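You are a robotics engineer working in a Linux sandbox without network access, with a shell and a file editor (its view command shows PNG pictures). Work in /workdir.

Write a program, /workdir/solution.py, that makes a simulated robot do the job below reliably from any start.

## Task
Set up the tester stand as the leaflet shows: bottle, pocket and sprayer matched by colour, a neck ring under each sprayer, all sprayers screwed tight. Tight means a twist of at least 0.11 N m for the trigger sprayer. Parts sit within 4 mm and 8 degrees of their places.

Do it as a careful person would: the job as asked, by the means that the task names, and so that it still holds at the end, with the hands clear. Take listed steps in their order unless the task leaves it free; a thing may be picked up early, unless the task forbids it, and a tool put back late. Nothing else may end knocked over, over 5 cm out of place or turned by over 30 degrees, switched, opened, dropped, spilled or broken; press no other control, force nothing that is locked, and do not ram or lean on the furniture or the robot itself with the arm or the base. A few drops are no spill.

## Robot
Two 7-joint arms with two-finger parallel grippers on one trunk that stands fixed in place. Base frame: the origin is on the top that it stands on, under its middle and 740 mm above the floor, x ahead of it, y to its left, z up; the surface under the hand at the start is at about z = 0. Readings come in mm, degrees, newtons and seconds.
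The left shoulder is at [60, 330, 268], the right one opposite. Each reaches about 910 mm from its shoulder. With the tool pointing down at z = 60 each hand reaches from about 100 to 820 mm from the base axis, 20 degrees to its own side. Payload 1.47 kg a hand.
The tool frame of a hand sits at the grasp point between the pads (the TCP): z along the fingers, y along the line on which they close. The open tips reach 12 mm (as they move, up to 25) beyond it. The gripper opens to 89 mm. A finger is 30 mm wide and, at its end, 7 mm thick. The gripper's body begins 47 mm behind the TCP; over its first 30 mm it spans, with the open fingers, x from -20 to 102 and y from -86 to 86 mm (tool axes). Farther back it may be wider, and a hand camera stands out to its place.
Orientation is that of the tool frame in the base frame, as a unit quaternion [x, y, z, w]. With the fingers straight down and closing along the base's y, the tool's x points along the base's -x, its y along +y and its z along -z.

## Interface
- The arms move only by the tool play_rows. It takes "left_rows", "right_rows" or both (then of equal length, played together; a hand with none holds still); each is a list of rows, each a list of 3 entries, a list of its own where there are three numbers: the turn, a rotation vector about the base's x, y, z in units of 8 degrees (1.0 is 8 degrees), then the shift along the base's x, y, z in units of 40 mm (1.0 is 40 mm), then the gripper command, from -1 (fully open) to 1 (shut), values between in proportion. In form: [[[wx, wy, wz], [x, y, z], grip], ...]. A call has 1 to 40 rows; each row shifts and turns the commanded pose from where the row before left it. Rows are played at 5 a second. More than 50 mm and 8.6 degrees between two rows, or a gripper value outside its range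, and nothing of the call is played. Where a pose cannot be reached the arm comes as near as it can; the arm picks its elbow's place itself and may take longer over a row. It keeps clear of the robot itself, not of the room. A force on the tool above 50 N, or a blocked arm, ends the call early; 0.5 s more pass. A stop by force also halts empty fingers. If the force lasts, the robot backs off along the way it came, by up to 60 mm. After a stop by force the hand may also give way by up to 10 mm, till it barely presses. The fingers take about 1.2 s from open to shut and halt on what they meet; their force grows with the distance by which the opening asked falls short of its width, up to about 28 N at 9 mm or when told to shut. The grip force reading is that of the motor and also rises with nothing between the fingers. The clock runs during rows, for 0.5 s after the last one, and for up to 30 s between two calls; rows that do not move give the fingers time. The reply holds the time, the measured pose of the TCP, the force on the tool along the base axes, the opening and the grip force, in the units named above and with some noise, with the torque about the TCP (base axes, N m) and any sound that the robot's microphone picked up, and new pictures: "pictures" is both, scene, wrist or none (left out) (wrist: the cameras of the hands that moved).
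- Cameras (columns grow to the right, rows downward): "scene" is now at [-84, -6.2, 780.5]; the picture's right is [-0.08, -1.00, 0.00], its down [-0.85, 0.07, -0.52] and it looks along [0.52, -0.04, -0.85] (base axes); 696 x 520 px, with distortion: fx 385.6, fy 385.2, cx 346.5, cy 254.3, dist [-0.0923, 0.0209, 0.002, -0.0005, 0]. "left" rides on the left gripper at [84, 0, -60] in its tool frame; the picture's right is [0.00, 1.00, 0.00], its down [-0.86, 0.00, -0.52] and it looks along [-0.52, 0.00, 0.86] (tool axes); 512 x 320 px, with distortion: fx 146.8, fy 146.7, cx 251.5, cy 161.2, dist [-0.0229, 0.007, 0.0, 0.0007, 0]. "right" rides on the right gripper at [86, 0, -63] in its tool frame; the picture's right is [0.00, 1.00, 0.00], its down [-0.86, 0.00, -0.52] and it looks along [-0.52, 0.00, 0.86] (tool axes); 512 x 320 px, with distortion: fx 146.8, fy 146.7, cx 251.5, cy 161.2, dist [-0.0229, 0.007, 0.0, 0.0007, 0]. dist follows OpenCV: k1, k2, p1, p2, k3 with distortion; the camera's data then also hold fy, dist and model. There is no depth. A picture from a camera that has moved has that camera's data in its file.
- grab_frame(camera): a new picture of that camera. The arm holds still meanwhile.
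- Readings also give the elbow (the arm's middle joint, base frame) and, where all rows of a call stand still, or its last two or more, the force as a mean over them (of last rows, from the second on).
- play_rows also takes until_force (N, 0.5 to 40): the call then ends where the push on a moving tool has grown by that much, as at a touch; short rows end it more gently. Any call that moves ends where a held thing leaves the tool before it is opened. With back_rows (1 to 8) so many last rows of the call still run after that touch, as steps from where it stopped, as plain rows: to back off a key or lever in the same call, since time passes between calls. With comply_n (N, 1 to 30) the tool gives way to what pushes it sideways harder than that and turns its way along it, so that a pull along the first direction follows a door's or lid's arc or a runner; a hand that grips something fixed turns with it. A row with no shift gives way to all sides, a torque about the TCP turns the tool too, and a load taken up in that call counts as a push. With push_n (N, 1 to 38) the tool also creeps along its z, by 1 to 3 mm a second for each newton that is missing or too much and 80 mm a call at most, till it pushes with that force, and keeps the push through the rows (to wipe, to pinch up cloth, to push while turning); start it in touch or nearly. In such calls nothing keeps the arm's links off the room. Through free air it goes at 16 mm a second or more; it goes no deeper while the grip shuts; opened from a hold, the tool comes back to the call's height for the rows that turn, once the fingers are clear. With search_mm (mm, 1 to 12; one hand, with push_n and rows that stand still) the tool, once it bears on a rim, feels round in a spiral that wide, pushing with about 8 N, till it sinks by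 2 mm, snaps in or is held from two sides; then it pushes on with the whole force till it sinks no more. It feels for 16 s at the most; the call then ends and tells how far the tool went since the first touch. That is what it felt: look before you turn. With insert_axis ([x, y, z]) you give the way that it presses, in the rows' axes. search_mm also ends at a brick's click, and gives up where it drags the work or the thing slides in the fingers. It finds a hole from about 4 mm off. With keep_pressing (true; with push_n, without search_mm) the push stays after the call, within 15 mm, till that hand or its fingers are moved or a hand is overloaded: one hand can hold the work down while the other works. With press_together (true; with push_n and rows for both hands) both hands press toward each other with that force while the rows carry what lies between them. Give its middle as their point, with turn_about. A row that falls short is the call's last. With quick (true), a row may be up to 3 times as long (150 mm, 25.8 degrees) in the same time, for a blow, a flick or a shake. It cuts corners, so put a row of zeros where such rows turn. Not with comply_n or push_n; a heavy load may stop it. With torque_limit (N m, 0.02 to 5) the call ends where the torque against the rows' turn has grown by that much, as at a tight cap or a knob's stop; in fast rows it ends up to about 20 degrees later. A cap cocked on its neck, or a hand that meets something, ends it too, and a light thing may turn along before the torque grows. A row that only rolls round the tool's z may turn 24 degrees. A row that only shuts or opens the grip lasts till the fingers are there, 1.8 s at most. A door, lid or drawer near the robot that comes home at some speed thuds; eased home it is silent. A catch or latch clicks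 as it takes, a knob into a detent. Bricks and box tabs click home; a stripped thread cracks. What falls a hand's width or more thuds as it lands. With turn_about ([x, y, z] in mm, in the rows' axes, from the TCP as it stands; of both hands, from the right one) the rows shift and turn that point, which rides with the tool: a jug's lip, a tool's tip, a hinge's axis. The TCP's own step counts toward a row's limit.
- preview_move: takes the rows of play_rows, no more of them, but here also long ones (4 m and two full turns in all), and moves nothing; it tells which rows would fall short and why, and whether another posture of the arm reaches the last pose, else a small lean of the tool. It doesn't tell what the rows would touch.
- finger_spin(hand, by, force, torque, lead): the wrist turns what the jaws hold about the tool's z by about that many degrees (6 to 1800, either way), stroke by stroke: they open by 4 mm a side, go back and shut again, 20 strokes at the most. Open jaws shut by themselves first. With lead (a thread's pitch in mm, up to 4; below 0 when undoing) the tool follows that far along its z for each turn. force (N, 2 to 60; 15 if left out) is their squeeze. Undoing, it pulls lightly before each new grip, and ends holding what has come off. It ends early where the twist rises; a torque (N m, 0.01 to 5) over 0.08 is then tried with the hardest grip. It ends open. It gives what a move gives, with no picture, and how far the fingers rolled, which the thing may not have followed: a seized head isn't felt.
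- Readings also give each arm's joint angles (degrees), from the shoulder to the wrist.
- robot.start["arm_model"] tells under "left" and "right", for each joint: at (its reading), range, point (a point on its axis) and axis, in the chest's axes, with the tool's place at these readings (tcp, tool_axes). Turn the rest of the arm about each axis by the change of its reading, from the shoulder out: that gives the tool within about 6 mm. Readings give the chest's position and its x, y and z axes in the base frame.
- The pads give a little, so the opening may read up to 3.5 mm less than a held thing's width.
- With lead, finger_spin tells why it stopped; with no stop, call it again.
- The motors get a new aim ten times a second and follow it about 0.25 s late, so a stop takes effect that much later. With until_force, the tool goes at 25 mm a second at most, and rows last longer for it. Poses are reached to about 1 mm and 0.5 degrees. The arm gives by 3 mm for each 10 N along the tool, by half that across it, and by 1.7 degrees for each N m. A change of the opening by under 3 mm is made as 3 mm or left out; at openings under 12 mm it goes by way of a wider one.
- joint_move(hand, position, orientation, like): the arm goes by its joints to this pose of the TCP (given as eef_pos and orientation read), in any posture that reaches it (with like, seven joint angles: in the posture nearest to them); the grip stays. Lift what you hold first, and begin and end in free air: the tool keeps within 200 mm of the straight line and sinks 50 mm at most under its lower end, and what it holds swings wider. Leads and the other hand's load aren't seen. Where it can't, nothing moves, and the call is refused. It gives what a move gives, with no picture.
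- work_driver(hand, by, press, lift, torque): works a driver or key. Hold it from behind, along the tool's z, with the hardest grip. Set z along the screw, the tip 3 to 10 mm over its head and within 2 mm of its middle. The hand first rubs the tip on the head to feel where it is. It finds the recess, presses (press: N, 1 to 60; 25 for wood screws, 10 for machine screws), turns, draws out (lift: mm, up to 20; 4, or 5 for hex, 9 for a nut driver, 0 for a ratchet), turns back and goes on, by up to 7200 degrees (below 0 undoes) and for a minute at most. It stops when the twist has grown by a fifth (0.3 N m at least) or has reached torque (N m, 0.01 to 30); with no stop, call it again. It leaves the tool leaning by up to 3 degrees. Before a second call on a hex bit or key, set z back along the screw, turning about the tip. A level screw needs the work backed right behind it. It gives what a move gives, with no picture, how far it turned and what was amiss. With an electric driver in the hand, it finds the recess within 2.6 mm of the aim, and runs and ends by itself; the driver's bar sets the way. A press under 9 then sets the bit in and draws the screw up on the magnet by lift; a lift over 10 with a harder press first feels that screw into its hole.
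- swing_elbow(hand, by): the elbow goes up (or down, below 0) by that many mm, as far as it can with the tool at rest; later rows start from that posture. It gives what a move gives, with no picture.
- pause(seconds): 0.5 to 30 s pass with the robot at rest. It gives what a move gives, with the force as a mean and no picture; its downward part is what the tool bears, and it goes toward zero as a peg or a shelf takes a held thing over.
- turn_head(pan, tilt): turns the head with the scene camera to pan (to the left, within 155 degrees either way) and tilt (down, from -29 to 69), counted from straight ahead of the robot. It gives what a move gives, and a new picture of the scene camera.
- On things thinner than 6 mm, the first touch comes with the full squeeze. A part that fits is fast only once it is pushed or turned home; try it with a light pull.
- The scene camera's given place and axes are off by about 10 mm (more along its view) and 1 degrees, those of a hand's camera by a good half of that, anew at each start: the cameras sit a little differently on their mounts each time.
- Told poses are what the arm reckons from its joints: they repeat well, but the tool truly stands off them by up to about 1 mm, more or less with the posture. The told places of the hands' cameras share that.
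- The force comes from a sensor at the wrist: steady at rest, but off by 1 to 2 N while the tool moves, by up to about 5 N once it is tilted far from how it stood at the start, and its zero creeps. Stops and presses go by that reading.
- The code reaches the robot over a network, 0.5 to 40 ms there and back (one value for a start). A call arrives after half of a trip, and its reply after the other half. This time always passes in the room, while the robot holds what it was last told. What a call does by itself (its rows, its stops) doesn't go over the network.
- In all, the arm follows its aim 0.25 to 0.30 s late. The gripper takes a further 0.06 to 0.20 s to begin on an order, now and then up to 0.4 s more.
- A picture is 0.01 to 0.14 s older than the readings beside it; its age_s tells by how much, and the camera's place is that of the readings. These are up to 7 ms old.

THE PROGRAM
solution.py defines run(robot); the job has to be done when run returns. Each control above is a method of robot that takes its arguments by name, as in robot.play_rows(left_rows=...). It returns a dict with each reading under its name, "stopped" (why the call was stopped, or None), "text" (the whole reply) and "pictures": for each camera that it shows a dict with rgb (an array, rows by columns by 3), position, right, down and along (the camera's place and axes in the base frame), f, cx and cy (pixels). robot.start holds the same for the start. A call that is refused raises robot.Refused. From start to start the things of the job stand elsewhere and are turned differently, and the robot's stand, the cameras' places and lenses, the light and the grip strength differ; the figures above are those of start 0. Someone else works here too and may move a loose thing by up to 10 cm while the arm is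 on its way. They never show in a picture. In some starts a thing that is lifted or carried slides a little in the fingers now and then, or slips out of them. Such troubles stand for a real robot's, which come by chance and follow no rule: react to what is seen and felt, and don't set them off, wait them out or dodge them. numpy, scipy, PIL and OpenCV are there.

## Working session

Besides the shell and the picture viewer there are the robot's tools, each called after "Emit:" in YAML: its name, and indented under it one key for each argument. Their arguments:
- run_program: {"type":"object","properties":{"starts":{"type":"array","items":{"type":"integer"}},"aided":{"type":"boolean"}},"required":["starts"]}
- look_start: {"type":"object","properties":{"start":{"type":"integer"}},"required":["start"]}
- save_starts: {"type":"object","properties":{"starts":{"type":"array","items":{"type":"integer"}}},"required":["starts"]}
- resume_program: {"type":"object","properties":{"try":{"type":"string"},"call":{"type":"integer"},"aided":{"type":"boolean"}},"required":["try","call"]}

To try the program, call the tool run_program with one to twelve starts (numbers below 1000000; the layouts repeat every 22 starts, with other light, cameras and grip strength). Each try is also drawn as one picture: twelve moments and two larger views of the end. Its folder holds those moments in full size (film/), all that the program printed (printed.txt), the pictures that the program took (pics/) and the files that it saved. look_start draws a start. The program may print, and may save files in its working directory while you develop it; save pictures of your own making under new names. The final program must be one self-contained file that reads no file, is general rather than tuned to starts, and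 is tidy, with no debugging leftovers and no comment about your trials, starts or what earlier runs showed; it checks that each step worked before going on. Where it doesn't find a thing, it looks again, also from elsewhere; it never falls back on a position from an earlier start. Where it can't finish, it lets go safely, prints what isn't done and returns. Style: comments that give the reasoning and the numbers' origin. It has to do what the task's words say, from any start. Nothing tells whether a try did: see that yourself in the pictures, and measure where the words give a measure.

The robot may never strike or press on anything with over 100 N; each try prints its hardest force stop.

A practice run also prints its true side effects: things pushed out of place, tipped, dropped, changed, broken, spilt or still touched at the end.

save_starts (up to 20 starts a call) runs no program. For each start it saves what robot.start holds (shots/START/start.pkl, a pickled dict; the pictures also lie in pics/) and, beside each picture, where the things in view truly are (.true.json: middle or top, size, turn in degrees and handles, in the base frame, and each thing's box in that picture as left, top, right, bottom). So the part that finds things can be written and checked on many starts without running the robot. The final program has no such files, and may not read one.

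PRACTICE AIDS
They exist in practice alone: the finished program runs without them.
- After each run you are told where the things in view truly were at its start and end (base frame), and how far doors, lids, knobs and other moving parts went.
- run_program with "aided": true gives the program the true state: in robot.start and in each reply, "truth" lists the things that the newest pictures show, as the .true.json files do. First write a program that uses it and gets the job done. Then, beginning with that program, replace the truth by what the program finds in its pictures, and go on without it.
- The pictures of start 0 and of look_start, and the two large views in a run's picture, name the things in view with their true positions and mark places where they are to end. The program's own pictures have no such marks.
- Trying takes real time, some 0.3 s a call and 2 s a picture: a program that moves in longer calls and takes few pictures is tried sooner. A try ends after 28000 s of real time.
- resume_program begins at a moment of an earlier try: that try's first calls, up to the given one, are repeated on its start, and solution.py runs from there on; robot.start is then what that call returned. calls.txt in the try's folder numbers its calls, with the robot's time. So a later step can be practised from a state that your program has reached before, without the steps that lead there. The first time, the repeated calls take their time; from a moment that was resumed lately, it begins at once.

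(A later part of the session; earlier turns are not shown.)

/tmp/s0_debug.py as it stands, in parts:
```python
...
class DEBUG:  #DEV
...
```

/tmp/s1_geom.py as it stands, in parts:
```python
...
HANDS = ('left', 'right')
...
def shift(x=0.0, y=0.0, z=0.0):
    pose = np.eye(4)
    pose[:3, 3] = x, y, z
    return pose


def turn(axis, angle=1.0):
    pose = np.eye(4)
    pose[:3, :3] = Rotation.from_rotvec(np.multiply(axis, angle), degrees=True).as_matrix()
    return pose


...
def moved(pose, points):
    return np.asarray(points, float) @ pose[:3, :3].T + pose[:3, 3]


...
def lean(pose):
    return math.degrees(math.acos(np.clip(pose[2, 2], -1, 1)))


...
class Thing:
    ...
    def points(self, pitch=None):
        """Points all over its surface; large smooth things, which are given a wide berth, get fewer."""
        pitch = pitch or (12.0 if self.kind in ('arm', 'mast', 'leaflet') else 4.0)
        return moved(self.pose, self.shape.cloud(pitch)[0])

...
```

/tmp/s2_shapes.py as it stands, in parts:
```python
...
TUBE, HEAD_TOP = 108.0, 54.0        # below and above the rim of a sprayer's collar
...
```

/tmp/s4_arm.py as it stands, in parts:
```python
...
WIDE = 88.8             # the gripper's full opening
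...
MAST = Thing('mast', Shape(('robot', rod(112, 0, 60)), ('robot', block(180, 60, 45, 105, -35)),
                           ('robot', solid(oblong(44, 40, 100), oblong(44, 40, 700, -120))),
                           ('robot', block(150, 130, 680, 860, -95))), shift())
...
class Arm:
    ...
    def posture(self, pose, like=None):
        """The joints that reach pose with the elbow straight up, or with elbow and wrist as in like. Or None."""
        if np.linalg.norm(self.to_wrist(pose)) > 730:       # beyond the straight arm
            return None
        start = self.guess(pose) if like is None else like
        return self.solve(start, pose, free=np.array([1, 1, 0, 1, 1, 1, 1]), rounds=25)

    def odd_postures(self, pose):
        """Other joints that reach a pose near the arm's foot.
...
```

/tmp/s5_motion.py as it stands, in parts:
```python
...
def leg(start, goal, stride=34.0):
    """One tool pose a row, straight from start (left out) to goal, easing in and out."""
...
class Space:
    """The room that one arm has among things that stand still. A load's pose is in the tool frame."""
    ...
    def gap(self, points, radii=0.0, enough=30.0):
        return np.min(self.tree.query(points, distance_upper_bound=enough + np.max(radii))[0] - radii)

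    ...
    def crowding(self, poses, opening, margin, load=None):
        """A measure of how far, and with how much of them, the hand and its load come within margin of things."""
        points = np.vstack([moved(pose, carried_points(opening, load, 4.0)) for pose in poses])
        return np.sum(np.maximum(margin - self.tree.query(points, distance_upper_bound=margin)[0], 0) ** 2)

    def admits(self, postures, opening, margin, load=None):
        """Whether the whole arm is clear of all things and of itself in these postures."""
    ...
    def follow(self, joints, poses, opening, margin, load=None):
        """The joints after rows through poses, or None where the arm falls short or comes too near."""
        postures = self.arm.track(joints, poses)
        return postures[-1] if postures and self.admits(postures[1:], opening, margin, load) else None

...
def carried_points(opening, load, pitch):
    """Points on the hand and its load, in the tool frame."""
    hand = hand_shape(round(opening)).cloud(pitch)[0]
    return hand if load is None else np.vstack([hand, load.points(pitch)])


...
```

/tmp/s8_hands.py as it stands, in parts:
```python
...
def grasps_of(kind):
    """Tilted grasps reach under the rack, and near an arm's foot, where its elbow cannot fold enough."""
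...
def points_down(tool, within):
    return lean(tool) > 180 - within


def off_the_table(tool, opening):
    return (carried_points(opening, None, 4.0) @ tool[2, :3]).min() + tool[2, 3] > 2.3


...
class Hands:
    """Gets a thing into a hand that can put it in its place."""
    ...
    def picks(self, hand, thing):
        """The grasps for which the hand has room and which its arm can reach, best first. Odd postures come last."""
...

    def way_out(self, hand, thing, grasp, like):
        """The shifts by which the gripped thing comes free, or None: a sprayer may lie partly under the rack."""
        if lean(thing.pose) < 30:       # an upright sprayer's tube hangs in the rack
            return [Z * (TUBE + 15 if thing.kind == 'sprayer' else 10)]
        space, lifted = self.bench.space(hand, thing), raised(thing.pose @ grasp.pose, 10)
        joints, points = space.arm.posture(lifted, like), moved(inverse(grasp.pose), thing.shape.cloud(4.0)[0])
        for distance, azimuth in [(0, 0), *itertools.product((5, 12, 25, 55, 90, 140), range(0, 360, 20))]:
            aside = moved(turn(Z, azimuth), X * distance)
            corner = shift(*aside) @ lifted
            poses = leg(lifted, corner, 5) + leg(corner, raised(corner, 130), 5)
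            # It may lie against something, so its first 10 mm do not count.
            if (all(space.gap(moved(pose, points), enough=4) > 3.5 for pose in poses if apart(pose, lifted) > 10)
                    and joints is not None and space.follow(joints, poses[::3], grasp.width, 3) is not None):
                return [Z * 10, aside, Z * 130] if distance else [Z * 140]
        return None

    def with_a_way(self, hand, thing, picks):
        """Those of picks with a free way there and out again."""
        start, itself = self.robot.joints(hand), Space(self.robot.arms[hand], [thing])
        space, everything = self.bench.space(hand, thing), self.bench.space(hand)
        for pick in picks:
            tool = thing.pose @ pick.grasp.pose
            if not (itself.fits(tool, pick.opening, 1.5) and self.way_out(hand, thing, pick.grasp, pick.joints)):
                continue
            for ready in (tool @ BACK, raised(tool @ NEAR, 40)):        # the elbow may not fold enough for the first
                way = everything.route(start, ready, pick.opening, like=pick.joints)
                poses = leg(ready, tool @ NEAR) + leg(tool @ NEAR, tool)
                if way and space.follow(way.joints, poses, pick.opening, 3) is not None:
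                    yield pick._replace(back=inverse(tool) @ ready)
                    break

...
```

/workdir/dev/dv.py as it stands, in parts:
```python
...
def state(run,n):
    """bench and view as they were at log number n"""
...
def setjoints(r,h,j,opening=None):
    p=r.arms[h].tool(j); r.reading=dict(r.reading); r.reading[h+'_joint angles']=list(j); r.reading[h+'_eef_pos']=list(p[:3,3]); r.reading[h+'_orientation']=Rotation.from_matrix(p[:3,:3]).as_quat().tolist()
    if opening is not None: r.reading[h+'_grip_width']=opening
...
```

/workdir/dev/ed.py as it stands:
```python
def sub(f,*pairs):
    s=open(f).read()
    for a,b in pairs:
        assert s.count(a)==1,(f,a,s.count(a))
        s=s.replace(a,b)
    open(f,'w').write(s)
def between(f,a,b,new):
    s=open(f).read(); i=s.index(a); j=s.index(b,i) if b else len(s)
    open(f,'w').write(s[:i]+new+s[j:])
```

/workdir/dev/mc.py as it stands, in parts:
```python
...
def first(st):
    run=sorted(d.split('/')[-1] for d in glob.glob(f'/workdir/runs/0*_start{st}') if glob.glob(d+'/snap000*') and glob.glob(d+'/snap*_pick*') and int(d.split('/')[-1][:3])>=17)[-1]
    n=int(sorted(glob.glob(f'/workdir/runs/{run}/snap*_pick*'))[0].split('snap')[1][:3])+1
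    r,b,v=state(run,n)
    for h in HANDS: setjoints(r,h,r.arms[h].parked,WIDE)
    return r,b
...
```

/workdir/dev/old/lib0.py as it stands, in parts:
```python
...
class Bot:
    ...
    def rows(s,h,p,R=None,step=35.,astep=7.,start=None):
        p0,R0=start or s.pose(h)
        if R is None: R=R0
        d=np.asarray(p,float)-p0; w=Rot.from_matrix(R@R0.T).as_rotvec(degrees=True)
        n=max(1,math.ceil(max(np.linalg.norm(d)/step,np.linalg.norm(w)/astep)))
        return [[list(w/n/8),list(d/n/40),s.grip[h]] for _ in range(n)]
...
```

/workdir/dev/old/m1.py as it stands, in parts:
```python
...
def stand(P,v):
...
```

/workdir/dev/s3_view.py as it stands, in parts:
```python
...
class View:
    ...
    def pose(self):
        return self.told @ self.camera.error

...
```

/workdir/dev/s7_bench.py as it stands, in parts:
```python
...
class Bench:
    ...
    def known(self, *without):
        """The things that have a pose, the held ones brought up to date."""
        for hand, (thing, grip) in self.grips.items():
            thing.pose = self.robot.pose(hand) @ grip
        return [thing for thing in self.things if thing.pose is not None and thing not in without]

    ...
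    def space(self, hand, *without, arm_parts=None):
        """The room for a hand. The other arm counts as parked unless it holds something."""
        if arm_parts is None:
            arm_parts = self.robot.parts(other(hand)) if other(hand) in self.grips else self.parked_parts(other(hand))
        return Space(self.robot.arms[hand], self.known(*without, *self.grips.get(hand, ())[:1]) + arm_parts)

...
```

View /workdir/v/w1.png

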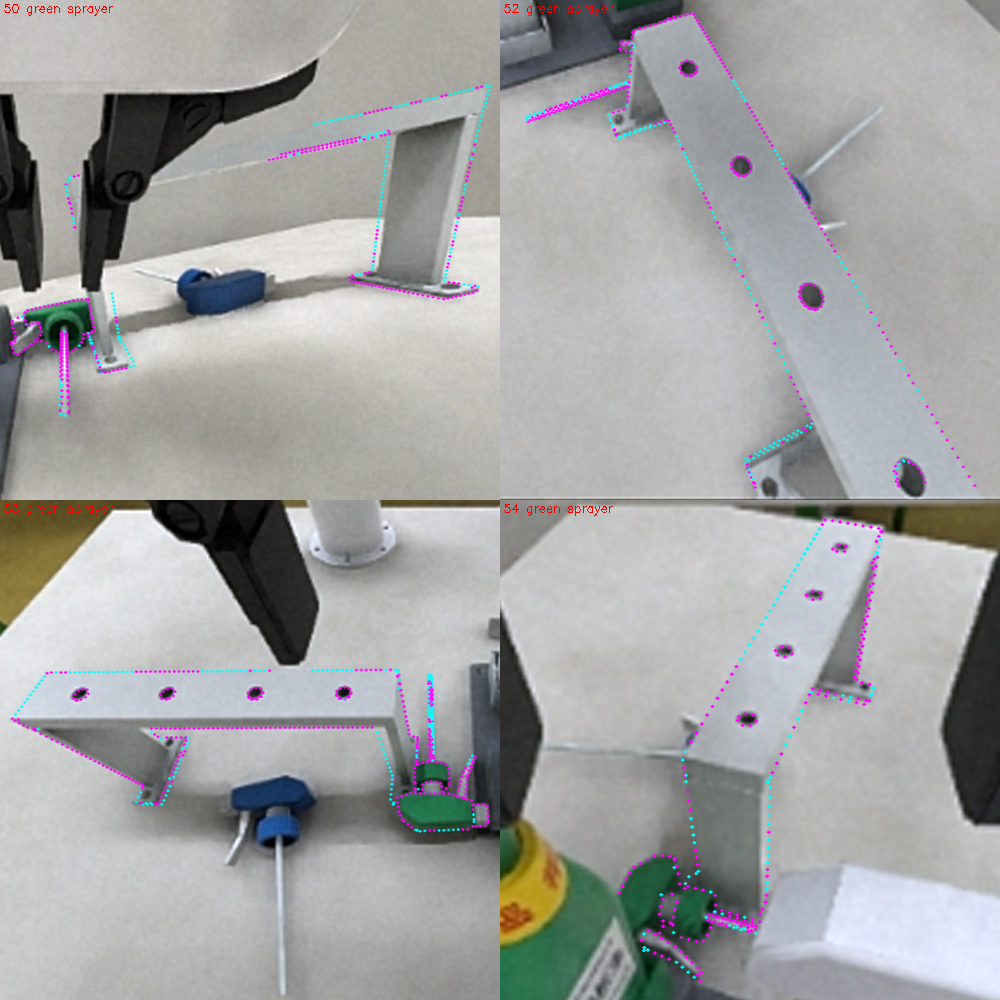

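```bash
cd /workdir/dev; export OMP_NUM_THREADS=1; cat > w5.py <<'E'
from dv import *
import collections
DEBUG.save=False; DEBUG.log=lambda *a:None
run='042_start66'
for n in (50,62):
    r,b,v=state(run,n); g=b.sprayers['green']; H=Hands(b)
    for h in HANDS: setjoints(r,h,r.arms[h].parked,WIDE)
    for hand in HANDS:
        t0=time.time(); arm,space=r.arms[hand],b.space(hand,g); C=collections.Counter(); rows=[]
        for grasp in grasps_of('sprayer'):
            tool=g.pose@grasp.pose
            if not(points_down(tool,68) and off_the_table(tool,grasp.width)): continue
            op=min(grasp.width+12,WIDE); gap=space.gap(moved(tool,carried_points(op,None,4.0)),enough=12)
            js=[j for j in [arm.posture(tool),*arm.odd_postures(tool)] if j is not None]
            ok=[j for j in js if space.admits([j],op,-1)]
            C[(gap>3.5,gap>1.5,bool(js),bool(ok))]+=1
            if gap>1.5: rows.append((tool[:3,3].round().tolist(),tool[:3,2].round(2).tolist(),tool[:3,0].round(1).tolist(),grasp.width,round(float(gap),1),len(js),len(ok)))
        print(n,hand,dict(C),'%.0fs'%(time.time()-t0))
        if hand=='right' and n==62:
            for x in rows: print('   ',x)
        P=H.picks(hand,g); print('  picks',len(P),[H.way_out(hand,g,p.grasp,p.joints) is not None for p in P[:6]],'%.0fs'%(time.time()-t0))
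E
python w5.py
```

```text
50 left {(np.False_, np.False_, True, True): 126, (np.False_, np.False_, True, False): 219, (np.False_, np.False_, False, False): 189, (np.False_, np.True_, True, True): 3, (np.True_, np.True_, True, True): 19, (np.True_, np.True_, True, False): 29, (np.False_, np.True_, True, False): 5, (np.True_, np.True_, False, False): 8} 3s
  picks 30 [True, True, True, True, False, True] 7s
50 right {(np.False_, np.False_, True, True): 219, (np.False_, np.False_, False, False): 25, (np.False_, np.False_, True, False): 290, (np.False_, np.True_, True, True): 3, (np.True_, np.True_, True, True): 35, (np.False_, np.True_, True, False): 4, (np.True_, np.True_, True, False): 10, (np.False_, np.True_, False, False): 1, (np.True_, np.True_, False, False): 11} 7s
  picks 200 [False, False, False, True, True, True] 13s
62 left {(np.False_, np.False_, True, True): 91, (np.False_, np.False_, True, False): 240, (np.False_, np.False_, False, False): 171, (np.False_, np.True_, True, True): 18, (np.True_, np.True_, True, True): 27, (np.True_, np.True_, True, False): 43, (np.False_, np.True_, False, False): 3, (np.False_, np.True_, True, False): 1, (np.True_, np.True_, False, False): 7} 3s
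  picks 45 [False, False, False, False, False, False] 7s
62 right {(np.False_, np.False_, True, True): 172, (np.False_, np.False_, False, False): 44, (np.False_, np.False_, True, False): 286, (np.False_, np.True_, True, True): 21, (np.True_, np.True_, True, True): 58, (np.True_, np.True_, True, False): 10, (np.False_, np.True_, True, False): 1, (np.True_, np.True_, False, False): 9} 7s
    ([376.0, -207.0, 35.0], [0.62, 0.01, -0.78], [0.8, 0.0, 0.6], 4.2, 2.0, 6, 6)
    ([379.0, -207.0, 35.0], [0.32, 0.0, -0.95], [-0.9, -0.0, -0.3], 4.2, 7.4, 7, 5)
    ([379.0, -207.0, 35.0], [0.32, 0.0, -0.95], [0.9, 0.0, 0.3], 4.2, 2.5, 7, 5)
    ([376.0, -207.0, 35.0], [0.62, 0.01, -0.78], [-0.8, -0.0, -0.6], 4.2, 7.2, 5, 5)
    ([373.0, -207.0, 32.0], [0.85, 0.02, -0.52], [0.5, 0.0, 0.9], 4.2, 7.1, 1, 0)
    ([376.0, -207.0, 40.0], [0.62, 0.01, -0.78], [0.8, 0.0, 0.6], 4.2, 2.2, 6, 6)
    ([380.0, -206.0, 40.0], [0.32, 0.0, -0.95], [-0.9, -0.0, -0.3], 4.2, 8.4, 7, 7)
    ([380.0, -206.0, 40.0], [0.32, 0.0, -0.95], [0.9, 0.0, 0.3], 4.2, 2.8, 7, 7)
    ([376.0, -207.0, 40.0], [0.62, 0.01, -0.78], [-0.8, -0.0, -0.6], 4.2, 7.4, 5, 5)
    ([373.0, -207.0, 37.0], [0.85, 0.02, -0.52], [0.5, 0.0, 0.9], 4.2, 7.8, 1, 0)
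    ([380.0, -210.0, 35.0], [0.31, 0.2, -0.93], [-0.9, 0.0, -0.3], 4.2, 2.6, 7, 7)
    ([373.0, -210.0, 32.0], [0.85, 0.13, -0.51], [0.5, -0.2, 0.8], 4.2, 5.7, 4, 4)
    ([380.0, -211.0, 40.0], [0.31, 0.2, -0.93], [-0.9, 0.0, -0.3], 4.2, 6.0, 7, 7)
    ([376.0, -211.0, 40.0], [0.62, 0.17, -0.77], [-0.8, 0.1, -0.6], 4.2, 6.2, 2, 2)
    ([373.0, -211.0, 37.0], [0.85, 0.13, -0.51], [0.5, -0.2, 0.8], 4.2, 6.6, 5, 5)
    ([373.0, -204.0, 32.0], [0.86, -0.08, -0.51], [0.5, 0.2, 0.8], 4.2, 1.9, 7, 7)
    ([373.0, -212.0, 31.0], [0.85, 0.23, -0.48], [0.5, -0.3, 0.8], 4.2, 5.2, 5, 5)
    ([376.0, -216.0, 38.0], [0.62, 0.34, -0.71], [-0.8, 0.2, -0.6], 4.2, 6.0, 3, 3)
    ([373.0, -214.0, 36.0], [0.85, 0.23, -0.48], [0.5, -0.3, 0.8], 4.2, 6.6, 5, 5)
    ([380.0, -218.0, 30.0], [0.3, 0.67, -0.68], [-1.0, 0.2, -0.2], 4.2, 3.0, 7, 0)
    ([380.0, -222.0, 34.0], [0.3, 0.67, -0.68], [-1.0, 0.2, -0.2], 4.2, 1.9, 7, 7)
    ([362.0, -207.0, 32.0], [-0.02, -0.01, -1.0], [1.0, 0.0, -0.0], 4.2, 3.1, 5, 5)
    ([354.0, -207.0, 36.0], [0.62, 0.01, -0.78], [0.8, 0.0, 0.6], 4.2, 10.4, 5, 5)
    ([358.0, -207.0, 36.0], [0.32, 0.0, -0.95], [-0.9, -0.0, -0.3], 4.2, 11.6, 7, 6)
    ([358.0, -207.0, 36.0], [0.32, 0.0, -0.95], [0.9, 0.0, 0.3], 4.2, 1.9, 7, 6)
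    ([354.0, -207.0, 36.0], [0.62, 0.01, -0.78], [-0.8, -0.0, -0.6], 4.2, inf, 5, 5)
    ([351.0, -208.0, 33.0], [0.85, 0.02, -0.52], [0.5, 0.0, 0.9], 4.2, 8.7, 1, 0)
    ([362.0, -207.0, 37.0], [-0.02, -0.01, -1.0], [1.0, 0.0, -0.0], 4.2, 3.1, 5, 5)
    ([354.0, -207.0, 41.0], [0.62, 0.01, -0.78], [0.8, 0.0, 0.6], 4.2, 12.0, 5, 5)
    ([358.0, -207.0, 41.0], [0.32, 0.0, -0.95], [-0.9, -0.0, -0.3], 4.2, 11.6, 7, 7)
    ([358.0, -207.0, 41.0], [0.32, 0.0, -0.95], [0.9, 0.0, 0.3], 4.2, 1.9, 7, 7)
    ([354.0, -207.0, 41.0], [0.62, 0.01, -0.78], [-0.8, -0.0, -0.6], 4.2, 12.0, 5, 5)
    ([351.0, -207.0, 38.0], [0.85, 0.02, -0.52], [0.5, 0.0, 0.9], 4.2, 9.7, 1, 0)
    ([354.0, -211.0, 36.0], [0.62, 0.17, -0.77], [0.8, -0.1, 0.6], 4.2, 5.5, 2, 2)
    ([358.0, -211.0, 35.0], [0.31, 0.2, -0.93], [-0.9, 0.0, -0.3], 4.2, inf, 7, 7)
    ([351.0, -210.0, 32.0], [0.85, 0.13, -0.51], [0.5, -0.2, 0.8], 4.2, inf, 0, 0)
    ([354.0, -212.0, 40.0], [0.62, 0.17, -0.77], [0.8, -0.1, 0.6], 4.2, 9.0, 1, 1)
    ([358.0, -212.0, 40.0], [0.31, 0.2, -0.93], [-0.9, 0.0, -0.3], 4.2, inf, 6, 6)
    ([354.0, -212.0, 40.0], [0.62, 0.17, -0.77], [-0.8, 0.1, -0.6], 4.2, inf, 3, 3)
    ([351.0, -211.0, 37.0], [0.85, 0.13, -0.51], [0.5, -0.2, 0.8], 4.2, inf, 0, 0)
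    ([351.0, -205.0, 32.0], [0.86, -0.08, -0.51], [0.5, 0.2, 0.8], 4.2, 3.2, 7, 5)
    ([351.0, -204.0, 37.0], [0.86, -0.08, -0.51], [0.5, 0.2, 0.8], 4.2, 2.9, 7, 4)
    ([358.0, -214.0, 34.0], [0.31, 0.4, -0.86], [-1.0, 0.1, -0.3], 4.2, inf, 7, 7)
    ([351.0, -213.0, 32.0], [0.85, 0.23, -0.48], [0.5, -0.3, 0.8], 4.2, inf, 0, 0)
    ([354.0, -216.0, 39.0], [0.62, 0.34, -0.71], [0.8, -0.2, 0.6], 4.2, 1.7, 1, 1)
    ([358.0, -216.0, 39.0], [0.31, 0.4, -0.86], [-1.0, 0.1, -0.3], 4.2, inf, 7, 7)
    ([354.0, -216.0, 39.0], [0.62, 0.34, -0.71], [-0.8, 0.2, -0.6], 4.2, inf, 1, 1)
    ([351.0, -215.0, 36.0], [0.85, 0.23, -0.48], [0.5, -0.3, 0.8], 4.2, inf, 0, 0)
    ([358.0, -219.0, 31.0], [0.3, 0.67, -0.68], [-1.0, 0.2, -0.2], 4.2, inf, 7, 0)
    ([358.0, -222.0, 34.0], [0.3, 0.67, -0.68], [-1.0, 0.2, -0.2], 4.2, inf, 7, 7)
    ([341.0, -208.0, 32.0], [-0.02, -0.01, -1.0], [1.0, 0.0, -0.0], 4.2, 2.7, 5, 5)
    ([341.0, -208.0, 32.0], [-0.02, -0.01, -1.0], [-1.0, -0.0, 0.0], 4.2, 10.1, 5, 5)
    ([333.0, -208.0, 36.0], [0.62, 0.01, -0.78], [0.8, 0.0, 0.6], 4.2, inf, 5, 5)
    ([337.0, -208.0, 36.0], [0.32, 0.0, -0.95], [-0.9, -0.0, -0.3], 4.2, inf, 7, 6)
    ([337.0, -208.0, 36.0], [0.32, 0.0, -0.95], [0.9, 0.0, 0.3], 4.2, 2.1, 7, 6)
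    ([333.0, -208.0, 36.0], [0.62, 0.01, -0.78], [-0.8, -0.0, -0.6], 4.2, inf, 5, 5)
    ([330.0, -208.0, 33.0], [0.85, 0.02, -0.52], [0.5, 0.0, 0.9], 4.2, inf, 1, 0)
    ([341.0, -208.0, 37.0], [-0.02, -0.01, -1.0], [1.0, 0.0, -0.0], 4.2, 2.2, 5, 5)
    ([341.0, -208.0, 37.0], [-0.02, -0.01, -1.0], [-1.0, -0.0, 0.0], 4.2, 10.2, 5, 5)
    ([333.0, -208.0, 41.0], [0.62, 0.01, -0.78], [0.8, 0.0, 0.6], 4.2, inf, 4, 4)
    ([337.0, -208.0, 41.0], [0.32, 0.0, -0.95], [-0.9, -0.0, -0.3], 4.2, inf, 7, 7)
    ([337.0, -208.0, 41.0], [0.32, 0.0, -0.95], [0.9, 0.0, 0.3], 4.2, 2.0, 7, 7)
    ([333.0, -208.0, 41.0], [0.62, 0.01, -0.78], [-0.8, -0.0, -0.6], 4.2, inf, 4, 4)
    ([330.0, -208.0, 38.0], [0.85, 0.02, -0.52], [0.5, 0.0, 0.9], 4.2, inf, 1, 0)
    ([341.0, -210.0, 32.0], [-0.03, 0.2, -0.98], [-1.0, -0.0, 0.0], 4.2, 9.4, 4, 4)
    ([333.0, -211.0, 36.0], [0.62, 0.17, -0.77], [0.8, -0.1, 0.6], 4.2, inf, 1, 1)
    ([337.0, -211.0, 36.0], [0.31, 0.2, -0.93], [-0.9, 0.0, -0.3], 4.2, inf, 2, 2)
    ([333.0, -211.0, 36.0], [0.62, 0.17, -0.77], [-0.8, 0.1, -0.6], 4.2, inf, 3, 3)
    ([330.0, -211.0, 33.0], [0.85, 0.13, -0.51], [0.5, -0.2, 0.8], 4.2, inf, 0, 0)
    ([341.0, -211.0, 37.0], [-0.03, 0.2, -0.98], [-1.0, -0.0, 0.0], 4.2, 9.3, 4, 4)
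    ([333.0, -212.0, 41.0], [0.62, 0.17, -0.77], [0.8, -0.1, 0.6], 4.2, inf, 1, 1)
    ([337.0, -212.0, 41.0], [0.31, 0.2, -0.93], [-0.9, 0.0, -0.3], 4.2, inf, 5, 5)
    ([333.0, -212.0, 41.0], [0.62, 0.17, -0.77], [-0.8, 0.1, -0.6], 4.2, inf, 3, 3)
    ([330.0, -212.0, 38.0], [0.85, 0.13, -0.51], [0.5, -0.2, 0.8], 4.2, inf, 0, 0)
    ([333.0, -205.0, 36.0], [0.63, -0.15, -0.76], [0.8, 0.2, 0.6], 4.2, 6.2, 7, 7)
    ([333.0, -205.0, 36.0], [0.63, -0.15, -0.76], [-0.8, -0.2, -0.6], 4.2, 6.2, 5, 5)
    ([330.0, -205.0, 33.0], [0.86, -0.08, -0.51], [0.5, 0.2, 0.8], 4.2, inf, 7, 4)
    ([333.0, -204.0, 41.0], [0.63, -0.15, -0.76], [0.8, 0.2, 0.6], 4.2, 5.4, 7, 7)
    ([333.0, -204.0, 41.0], [0.63, -0.15, -0.76], [-0.8, -0.2, -0.6], 4.2, 5.4, 5, 5)
    ([330.0, -204.0, 38.0], [0.86, -0.08, -0.51], [0.5, 0.2, 0.8], 4.2, inf, 7, 4)
    ([341.0, -213.0, 31.0], [-0.04, 0.41, -0.91], [-1.0, -0.0, 0.0], 4.2, 8.3, 7, 7)
    ([333.0, -215.0, 35.0], [0.62, 0.34, -0.71], [0.8, -0.2, 0.6], 4.2, inf, 1, 1)
    ([337.0, -215.0, 35.0], [0.31, 0.4, -0.86], [-1.0, 0.1, -0.3], 4.2, inf, 6, 5)
    ([330.0, -214.0, 32.0], [0.85, 0.23, -0.48], [0.5, -0.3, 0.8], 4.2, inf, 0, 0)
    ([341.0, -215.0, 36.0], [-0.04, 0.41, -0.91], [-1.0, -0.0, 0.0], 4.2, 8.3, 7, 7)
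    ([333.0, -217.0, 39.0], [0.62, 0.34, -0.71], [0.8, -0.2, 0.6], 4.2, inf, 1, 1)
    ([337.0, -217.0, 39.0], [0.31, 0.4, -0.86], [-1.0, 0.1, -0.3], 4.2, inf, 6, 5)
    ([333.0, -217.0, 39.0], [0.62, 0.34, -0.71], [-0.8, 0.2, -0.6], 4.2, inf, 1, 1)
    ([330.0, -216.0, 37.0], [0.85, 0.23, -0.48], [0.5, -0.3, 0.8], 4.2, inf, 0, 0)
    ([330.0, -203.0, 32.0], [0.86, -0.19, -0.47], [0.5, 0.4, 0.8], 4.2, 5.4, 7, 6)
    ([333.0, -199.0, 39.0], [0.64, -0.31, -0.71], [0.8, 0.3, 0.6], 4.2, 1.7, 7, 7)
    ([333.0, -199.0, 39.0], [0.64, -0.31, -0.71], [-0.8, -0.3, -0.6], 4.2, 1.7, 7, 7)
    ([330.0, -200.0, 36.0], [0.86, -0.19, -0.47], [0.5, 0.4, 0.8], 4.2, 3.4, 7, 6)
    ([341.0, -217.0, 29.0], [-0.04, 0.7, -0.71], [-1.0, -0.0, 0.0], 4.2, 7.5, 7, 0)
    ([333.0, -220.0, 32.0], [0.61, 0.56, -0.56], [0.8, -0.4, 0.4], 4.2, inf, 2, 0)
    ([337.0, -219.0, 31.0], [0.3, 0.67, -0.68], [-1.0, 0.2, -0.2], 4.2, inf, 7, 0)
    ([341.0, -220.0, 32.0], [-0.04, 0.7, -0.71], [-1.0, -0.0, 0.0], 4.2, 7.2, 7, 5)
    ([333.0, -223.0, 35.0], [0.61, 0.56, -0.56], [0.8, -0.4, 0.4], 4.2, inf, 0, 0)
    ([337.0, -223.0, 35.0], [0.3, 0.67, -0.68], [-1.0, 0.2, -0.2], 4.2, inf, 7, 6)
  picks 390 [False, False, False, False, False, False] 14s
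```

```bash
cd /workdir/dev; cat mc.py; echo ------; cat mc2.py; sed -n 225,257p s1_geom.py; echo; awk '/placed square post|placed post/{f=1} f' ../runs/042_start76/log.txt | sed -e 's/  */ /g; s/\[ /[/g; s/ \]/]/g' | cut -c1-200 | grep -v "back off" | head -40
```

```text
# how often can a thing that lies somewhere on the table be got at?
from dv import *
import sys
def first(st):
    run=sorted(d.split('/')[-1] for d in glob.glob(f'/workdir/runs/0*_start{st}') if glob.glob(d+'/snap000*') and glob.glob(d+'/snap*_pick*') and int(d.split('/')[-1][:3])>=17)[-1]
    n=int(sorted(glob.glob(f'/workdir/runs/{run}/snap*_pick*'))[0].split('snap')[1][:3])+1
    r,b,v=state(run,n)
    for h in HANDS: setjoints(r,h,r.arms[h].parked,WIDE)
    return r,b
def stage(b,k):
    S=b.stand.pose
    def put(x,p): x.pose=p; b.fixed.add(x)
    for i,c in enumerate(COLOURS):
        if k>i: put(b.bottles[c],S@shift(*SEATS[c]))
        if k>4+i: put(b.rings[i],S@shift(*SEATS[c])@shift(z=126))
        if k>8+i: put(b.sprayers[c],S@shift(*SEATS[c])@shift(z=147))
    if k>12: put(b.post,S@shift(z=133))
    return (list(b.bottles.values())+b.rings+list(b.sprayers.values())+[b.post,b.sign])[k]
def case(kind,seed,starts=(0,3,4,5,7,8,9,10,11,12,13)):
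    g=np.random.default_rng(seed); st=starts[seed%len(starts)]; r,b=first(st)
    k={'bottle':g.integers(4),'ring':4+g.integers(4),'sprayer':8+g.integers(4),'post':12,'sign':13}[kind]
    x=stage(b,k); home=x.middle(); sp=Space(None,b.known(x)+[MAST]+[Thing('f',Shape(('robot',rod(128,0,200))),shift(*a.foot)) for a in r.arms.values()])
    while True:
        f=g.uniform(); p=home*f+b.stand.pose[:3,3]*(1-f)+g.normal(size=3)*(110 if kind=='ring' else 60); p[2]=0
        R=rests_of(x); up=R[g.integers(len(R))][0]
        if kind=='post': up=X
        q=turn(Z,g.uniform(0,360))@resting(x.shape,up); q=shift(*(p-x.put(q).middle()*(1,1,0)))@q
        if sp.gap(x.put(q).points())>3 and -40<p[0]<640 and abs(p[1])<800 and np.abs(p-b.stand.pose[:3,3])[:2].max()>90: break
    x.pose=q
    return r,b,Hands(b),x,st
if __name__=='__main__':
    kind=sys.argv[1]; bad=0; T=time.time()
    for seed in range(int(sys.argv[2]),int(sys.argv[3])):
        r,b,H,x,st=case(kind,seed)
        ok=any(any(H.with_a_way(h,x,H.picks(h,x))) for h in b.hands_for(x.middle()))
        if not ok:
            N=H.in_the_way(x); bad+=not N
            near=min([(cdist(t.points(),x.points()).min(),t.name) for t in b.known(x)+[MAST]]+[(np.linalg.norm((a.foot-x.middle())[:2])-84,'foot') for a in r.arms.values()])
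            print(kind,seed,'st',st,x.middle(),'lean %.0f'%lean(x.pose),'near %.0f %s'%near,'picks',[len(H.picks(h,x)) for h in HANDS],'freed' if N else 'STUCK',flush=True)
    print(kind,'stuck',bad,'time %.0f'%(time.time()-T))
def explain(kind,seed,n=4):
    r,b,H,x,st=case(kind,seed)
    for h in HANDS:
        for p in H.picks(h,x)[:n]:
            tool=x.pose@p.grasp.pose; itself=Space(r.arms[h],[x]); arm=r.arms[h]
            wo=H.way_out(h,x,p.grasp); way=b.space(h).route(r.joints(h),tool@BACK,p.opening)
            print(seed,h,'tilt %.0f'%(180-lean(tool)),p.opening,'itself',itself.fits(tool,p.opening,1.5),'out',wo and len(wo),'route',bool(way),way and b.space(h,x).follow(way.joints,leg(tool@BACK,tool),p.opening,3) is not None,arm.posture(tool),arm.posture(tool@BACK))
------
# upright things close to an arm's foot
from mc import *
def case2(kind,seed):
    g=np.random.default_rng(seed); st=(0,3,4,5,7,8,9,10,11,12,13)[seed%11]; r,b=first(st)
    x=stage(b,{'bottle':g.integers(4),'ring':4+g.integers(4),'post':12,'sign':13}[kind]); foot=r.arms['right' if kind=='ring' else 'left'].foot
    sp=Space(None,b.known(x)+[MAST]+[Thing('f',Shape(('robot',rod(140,0,200))),shift(*a.foot)) for a in r.arms.values()])
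    while True:
        p=foot+moved(turn(Z,g.uniform(-110,110)),X*g.uniform(95,260)); q=shift(*p)@turn(Z,g.uniform(0,360))@resting(x.shape,rests_of(x)[0][0])
        if sp.gap(x.put(q).points())>6 and p[0]>30: break
    x.pose=q; return r,b,Hands(b),x,st,foot
if __name__=='__main__':
    kind=sys.argv[1]; bad=0; T=time.time()
    for seed in range(int(sys.argv[2]),int(sys.argv[3])):
        r,b,H,x,st,foot=case2(kind,seed)
        if not any(any(H.with_a_way(h,x,H.picks(h,x))) for h in b.hands_for(x.middle())):
            N=H.in_the_way(x); bad+=not N; d=x.middle()-foot
            print(kind,seed,x.middle()[:2],'r %.0f'%np.hypot(*d[:2]),'rel yaw %.0f'%wrap(heading(x.pose)-math.degrees(math.atan2(d[1],d[0])),180),'picks',[len(H.picks(h,x)) for h in HANDS],'freed' if N else 'STUCK',flush=True)
    print(kind,'stuck',bad,'time %.0f'%(time.time()-T))
            order = np.argsort(-way)        # the nearest hit of a ray is written last
            depth[ray[order]], material[ray[order]] = way[order], self.material[face[order]]
        return depth, material


class Thing:
    def __init__(self, kind, shape, pose=None, colour=None):
        self.kind, self.shape, self.pose, self.colour = kind, shape, pose, colour
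        self.name = f'{colour} {kind}' if colour in COLOURS and kind != 'sign' else kind

    def put(self, pose):
        """The same thing at another pose."""
        return Thing(self.kind, self.shape, pose, self.colour)

    def points(self, pitch=None):
        """Points all over its surface; large smooth things, which are given a wide berth, get fewer."""
        pitch = pitch or (12.0 if self.kind in ('arm', 'mast', 'leaflet') else 4.0)
        return moved(self.pose, self.shape.cloud(pitch)[0])

    def middle(self):
        return moved(self.pose, self.shape.middle)


def cast(eye, rays, things):
    """Depth and material along unit rays from eye; what meets nothing counts as table."""
    depth, material = np.full(len(rays), np.inf), np.zeros(len(rays), int)
    for thing in things:
        turned = thing.pose[:3, :3]
        way, met = thing.shape.hit((eye - thing.pose[:3, 3]) @ turned, rays @ turned)
        nearer = way < depth
        depth[nearer], material[nearer] = way[nearer], met[nearer]
    return depth, material


[78 1668s] placed post [0.1 0.48 -0.03] [-0.12 0.12 0.23] 0.70 off [0.4 0.6 -0.] t 1622.30
[78 1670s] pick sign left [41. 181.9 83.4] tilt 55 26.60 3.67 [128. -0. 0. 155. -20. 79. -10.]
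[78 1679s] balked, by rows left [71.8 236.2 313.4]
[79 1686s] see sign [-0.63 -0.54 -0.] 0.86 off [-0.4 -0.9 -0.5]
[79 1690s] gripped sign 5.10 [0.3 -0.5 -0.5] [0.53 -0.73 0.65]
[79 1692s] no way left [350.8 40.5 354.2]
[79 1697s] no way left [350.8 40.5 354.2]
[79 1701s] no way left [350.8 40.5 354.2]
[79 1706s] no way left [350.8 40.5 354.2]
[79 1710s] TROUBLE the sign on the post - the left hand has no free way to where it is needed t 1677.00
[80 1714s] no way left [350.8 40.5 354.2]
[80 1719s] no way left [350.8 40.5 354.2]
[80 1723s] no way left [350.8 40.5 354.2]
[82 1754s] held sign [-0.49 -0.09 1.04] [-0.21 -0.56 -0.02] 0.83 1 off [-0.1 -0.6 -0.2] off [0.1 0.1 -0.4]
[82 1754s] line up post [0.18 -0.11 -0.01] 0.76 miss 2.42 off [0.6 0.5 -0.]
[82 1761s] lowered [-0.12 -0.04 0.11] [-0.1 -0.6 0.5]
[83 1764s] placed sign [0.39 -1.02 -0.03] [0.05 -0.07 0.22] 0.82 off [0.1 -0.1 -0.6] t 1737.90
```

```bash
cd /workdir/dev; export OMP_NUM_THREADS=1; python - <<'E'
from ed import sub
s=open('s8_hands.py').read()
a=s.index('    def way_out(self'); b=s.index('    def with_a_way(')
s=s[:a]+'''    def ways_out(self, thing):
        """The ways, as shifts, on which the thing comes free with least grazing; the best first.

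        A sprayer may lie partly under the rack, or in the lane between it and the stand.
        """
        if lean(thing.pose) < 30:       # an upright sprayer's tube hangs in the rack
            return [[Z * (TUBE + 15 if thing.kind == 'sprayer' else 10)]]
        space = Space(None, self.bench.known(thing) + [MAST])
        # It may lie against something, so its first 10 mm, which are the same on all ways, do not count.
        costs = [space.crowding(thing.points(), path(shift(), shifts, 5)[3:], 3.5) for shifts in WAYS_OUT]
        # A cost of 20 is a corner or two that pass within 2 mm.
        return [WAYS_OUT[index] for index in np.argsort(costs, kind='stable') if costs[index] < 1.5 * min(costs) + 20]

    def way_out(self, hand, tool, joints, width, ways):
        """The first of ways that the hand can follow from tool on, or None."""
        space = self.bench.space(hand, self.thing)
        return next((shifts for shifts in ways if space.follow(joints, path(tool, shifts, 15), width, 3) is not None), None)

'''+s[b:]
open('/tmp/draft.py','w').write(s)
E
grep -n "crowding" s*.py; cat > w6.py <<'E'
from dv import *
DEBUG.save=False; DEBUG.log=lambda *a:None
WAYS=[[Z*140]]+[[Z*lift,moved(turn(Z,az),X*d),Z*(140-lift)] for d in (5,12,25,55,90,140) for lift in (10,45) for az in range(0,360,20)]
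def path(start,shifts,stride):
    corners=itertools.accumulate(shifts,lambda pose,step:shift(*step)@pose,initial=start)
    return [p for a,b in itertools.pairwise(corners) for p in leg(a,b,stride)]
for n in (50,62):
    r,b,v=state('042_start66',n); g=b.sprayers['green']; sp=Space(None,b.known(g)+[MAST]); t0=time.time(); C=[]
    for w in WAYS:
        P=[p for p in path(shift(),w,5) if np.linalg.norm(p[:3,3])>9.9]
        d=sp.tree.query(np.vstack([g.points()+p[:3,3] for p in P]),distance_upper_bound=3.5)[0]
        C.append((float(np.sum(np.maximum(3.5-d,0)**2)),float(d.min())))
    print(n,time.time()-t0,'straight',C[0])
    for i in np.argsort([c[0] for c in C],kind='stable')[[0,1,2,3,4,6,8,12,16,24,40,80]]: print('  ',np.round(C[i],1),*WAYS[i])
E
python w6.py
```

```text
s5_motion.py:43:    def crowding(self, poses, opening, margin, load=None):
s7_bench.py:134:                cost = 100 * space.crowding(poses, opening, 5, load) + space.crowding(poses[-1:], opening, 40, load)
50 4.281903266906738 straight (44.840127026606474, 2.0314521896209863)
   [13.7  2. ] [ 0.  0. 10.] [ 0.9 -4.9  0. ] [  0.   0. 130.]
   [13.7  2. ] [ 0.  0. 10.] [ 2.5 -4.3  0. ] [  0.   0. 130.]
   [13.8  2. ] [ 0.  0. 10.] [-0.9 -4.9  0. ] [  0.   0. 130.]
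   [14.  2.] [ 0.  0. 10.] [23.5 -8.6  0. ] [  0.   0. 130.]
   [14.  2.] [ 0.  0. 10.] [ 51.7 -18.8   0. ] [  0.   0. 130.]
   [14.1  2. ] [ 0.  0. 10.] [ 3.8 -3.2  0. ] [  0.   0. 130.]
   [15.4  2. ] [ 0.  0. 10.] [11.3 -4.1  0. ] [  0.   0. 130.]
   [42.9  0.6] [ 0.  0. 10.] [ 19.2 -16.1   0. ] [  0.   0. 130.]
   [44.5  1.9] [ 0.  0. 10.] [140.   0.   0.] [  0.   0. 130.]
   [44.8  2. ] [ 0.  0. 45.] [-0.9  4.9  0. ] [ 0.  0. 95.]
   [44.8  2. ] [ 0.  0. 45.] [-11.3   4.1   0. ] [ 0.  0. 95.]
   [355.1   0.6] [ 0.  0. 10.] [ 45.  -77.9   0. ] [  0.   0. 130.]
62 4.4627368450164795 straight (1.1324153267625772, 3.1099721502343134)
   [1.1 3.1] [  0.   0. 140.]
   [1.1 3.1] [ 0.  0. 45.] [5. 0. 0.] [ 0.  0. 95.]
   [1.1 3.1] [ 0.  0. 45.] [4.7 1.7 0. ] [ 0.  0. 95.]
   [1.1 3.1] [ 0.  0. 45.] [3.8 3.2 0. ] [ 0.  0. 95.]
   [1.1 3.1] [ 0.  0. 45.] [2.5 4.3 0. ] [ 0.  0. 95.]
   [1.1 3.1] [ 0.  0. 45.] [-0.9  4.9  0. ] [ 0.  0. 95.]
   [1.1 3.1] [ 0.  0. 45.] [-3.8  3.2  0. ] [ 0.  0. 95.]
   [1.1 3.1] [ 0.  0. 45.] [11.3  4.1  0. ] [ 0.  0. 95.]
   [1.1 3.1] [ 0.  0. 45.] [25.  0.  0.] [ 0.  0. 95.]
   [6.9 2.8] [ 0.  0. 10.] [12.  0.  0.] [  0.   0. 130.]
   [24.1  2. ] [ 0.  0. 45.] [51.7 18.8  0. ] [ 0.  0. 95.]
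   [549.5   0.8] [ 0.  0. 10.] [-11.3   4.1   0. ] [  0.   0. 130.]
```

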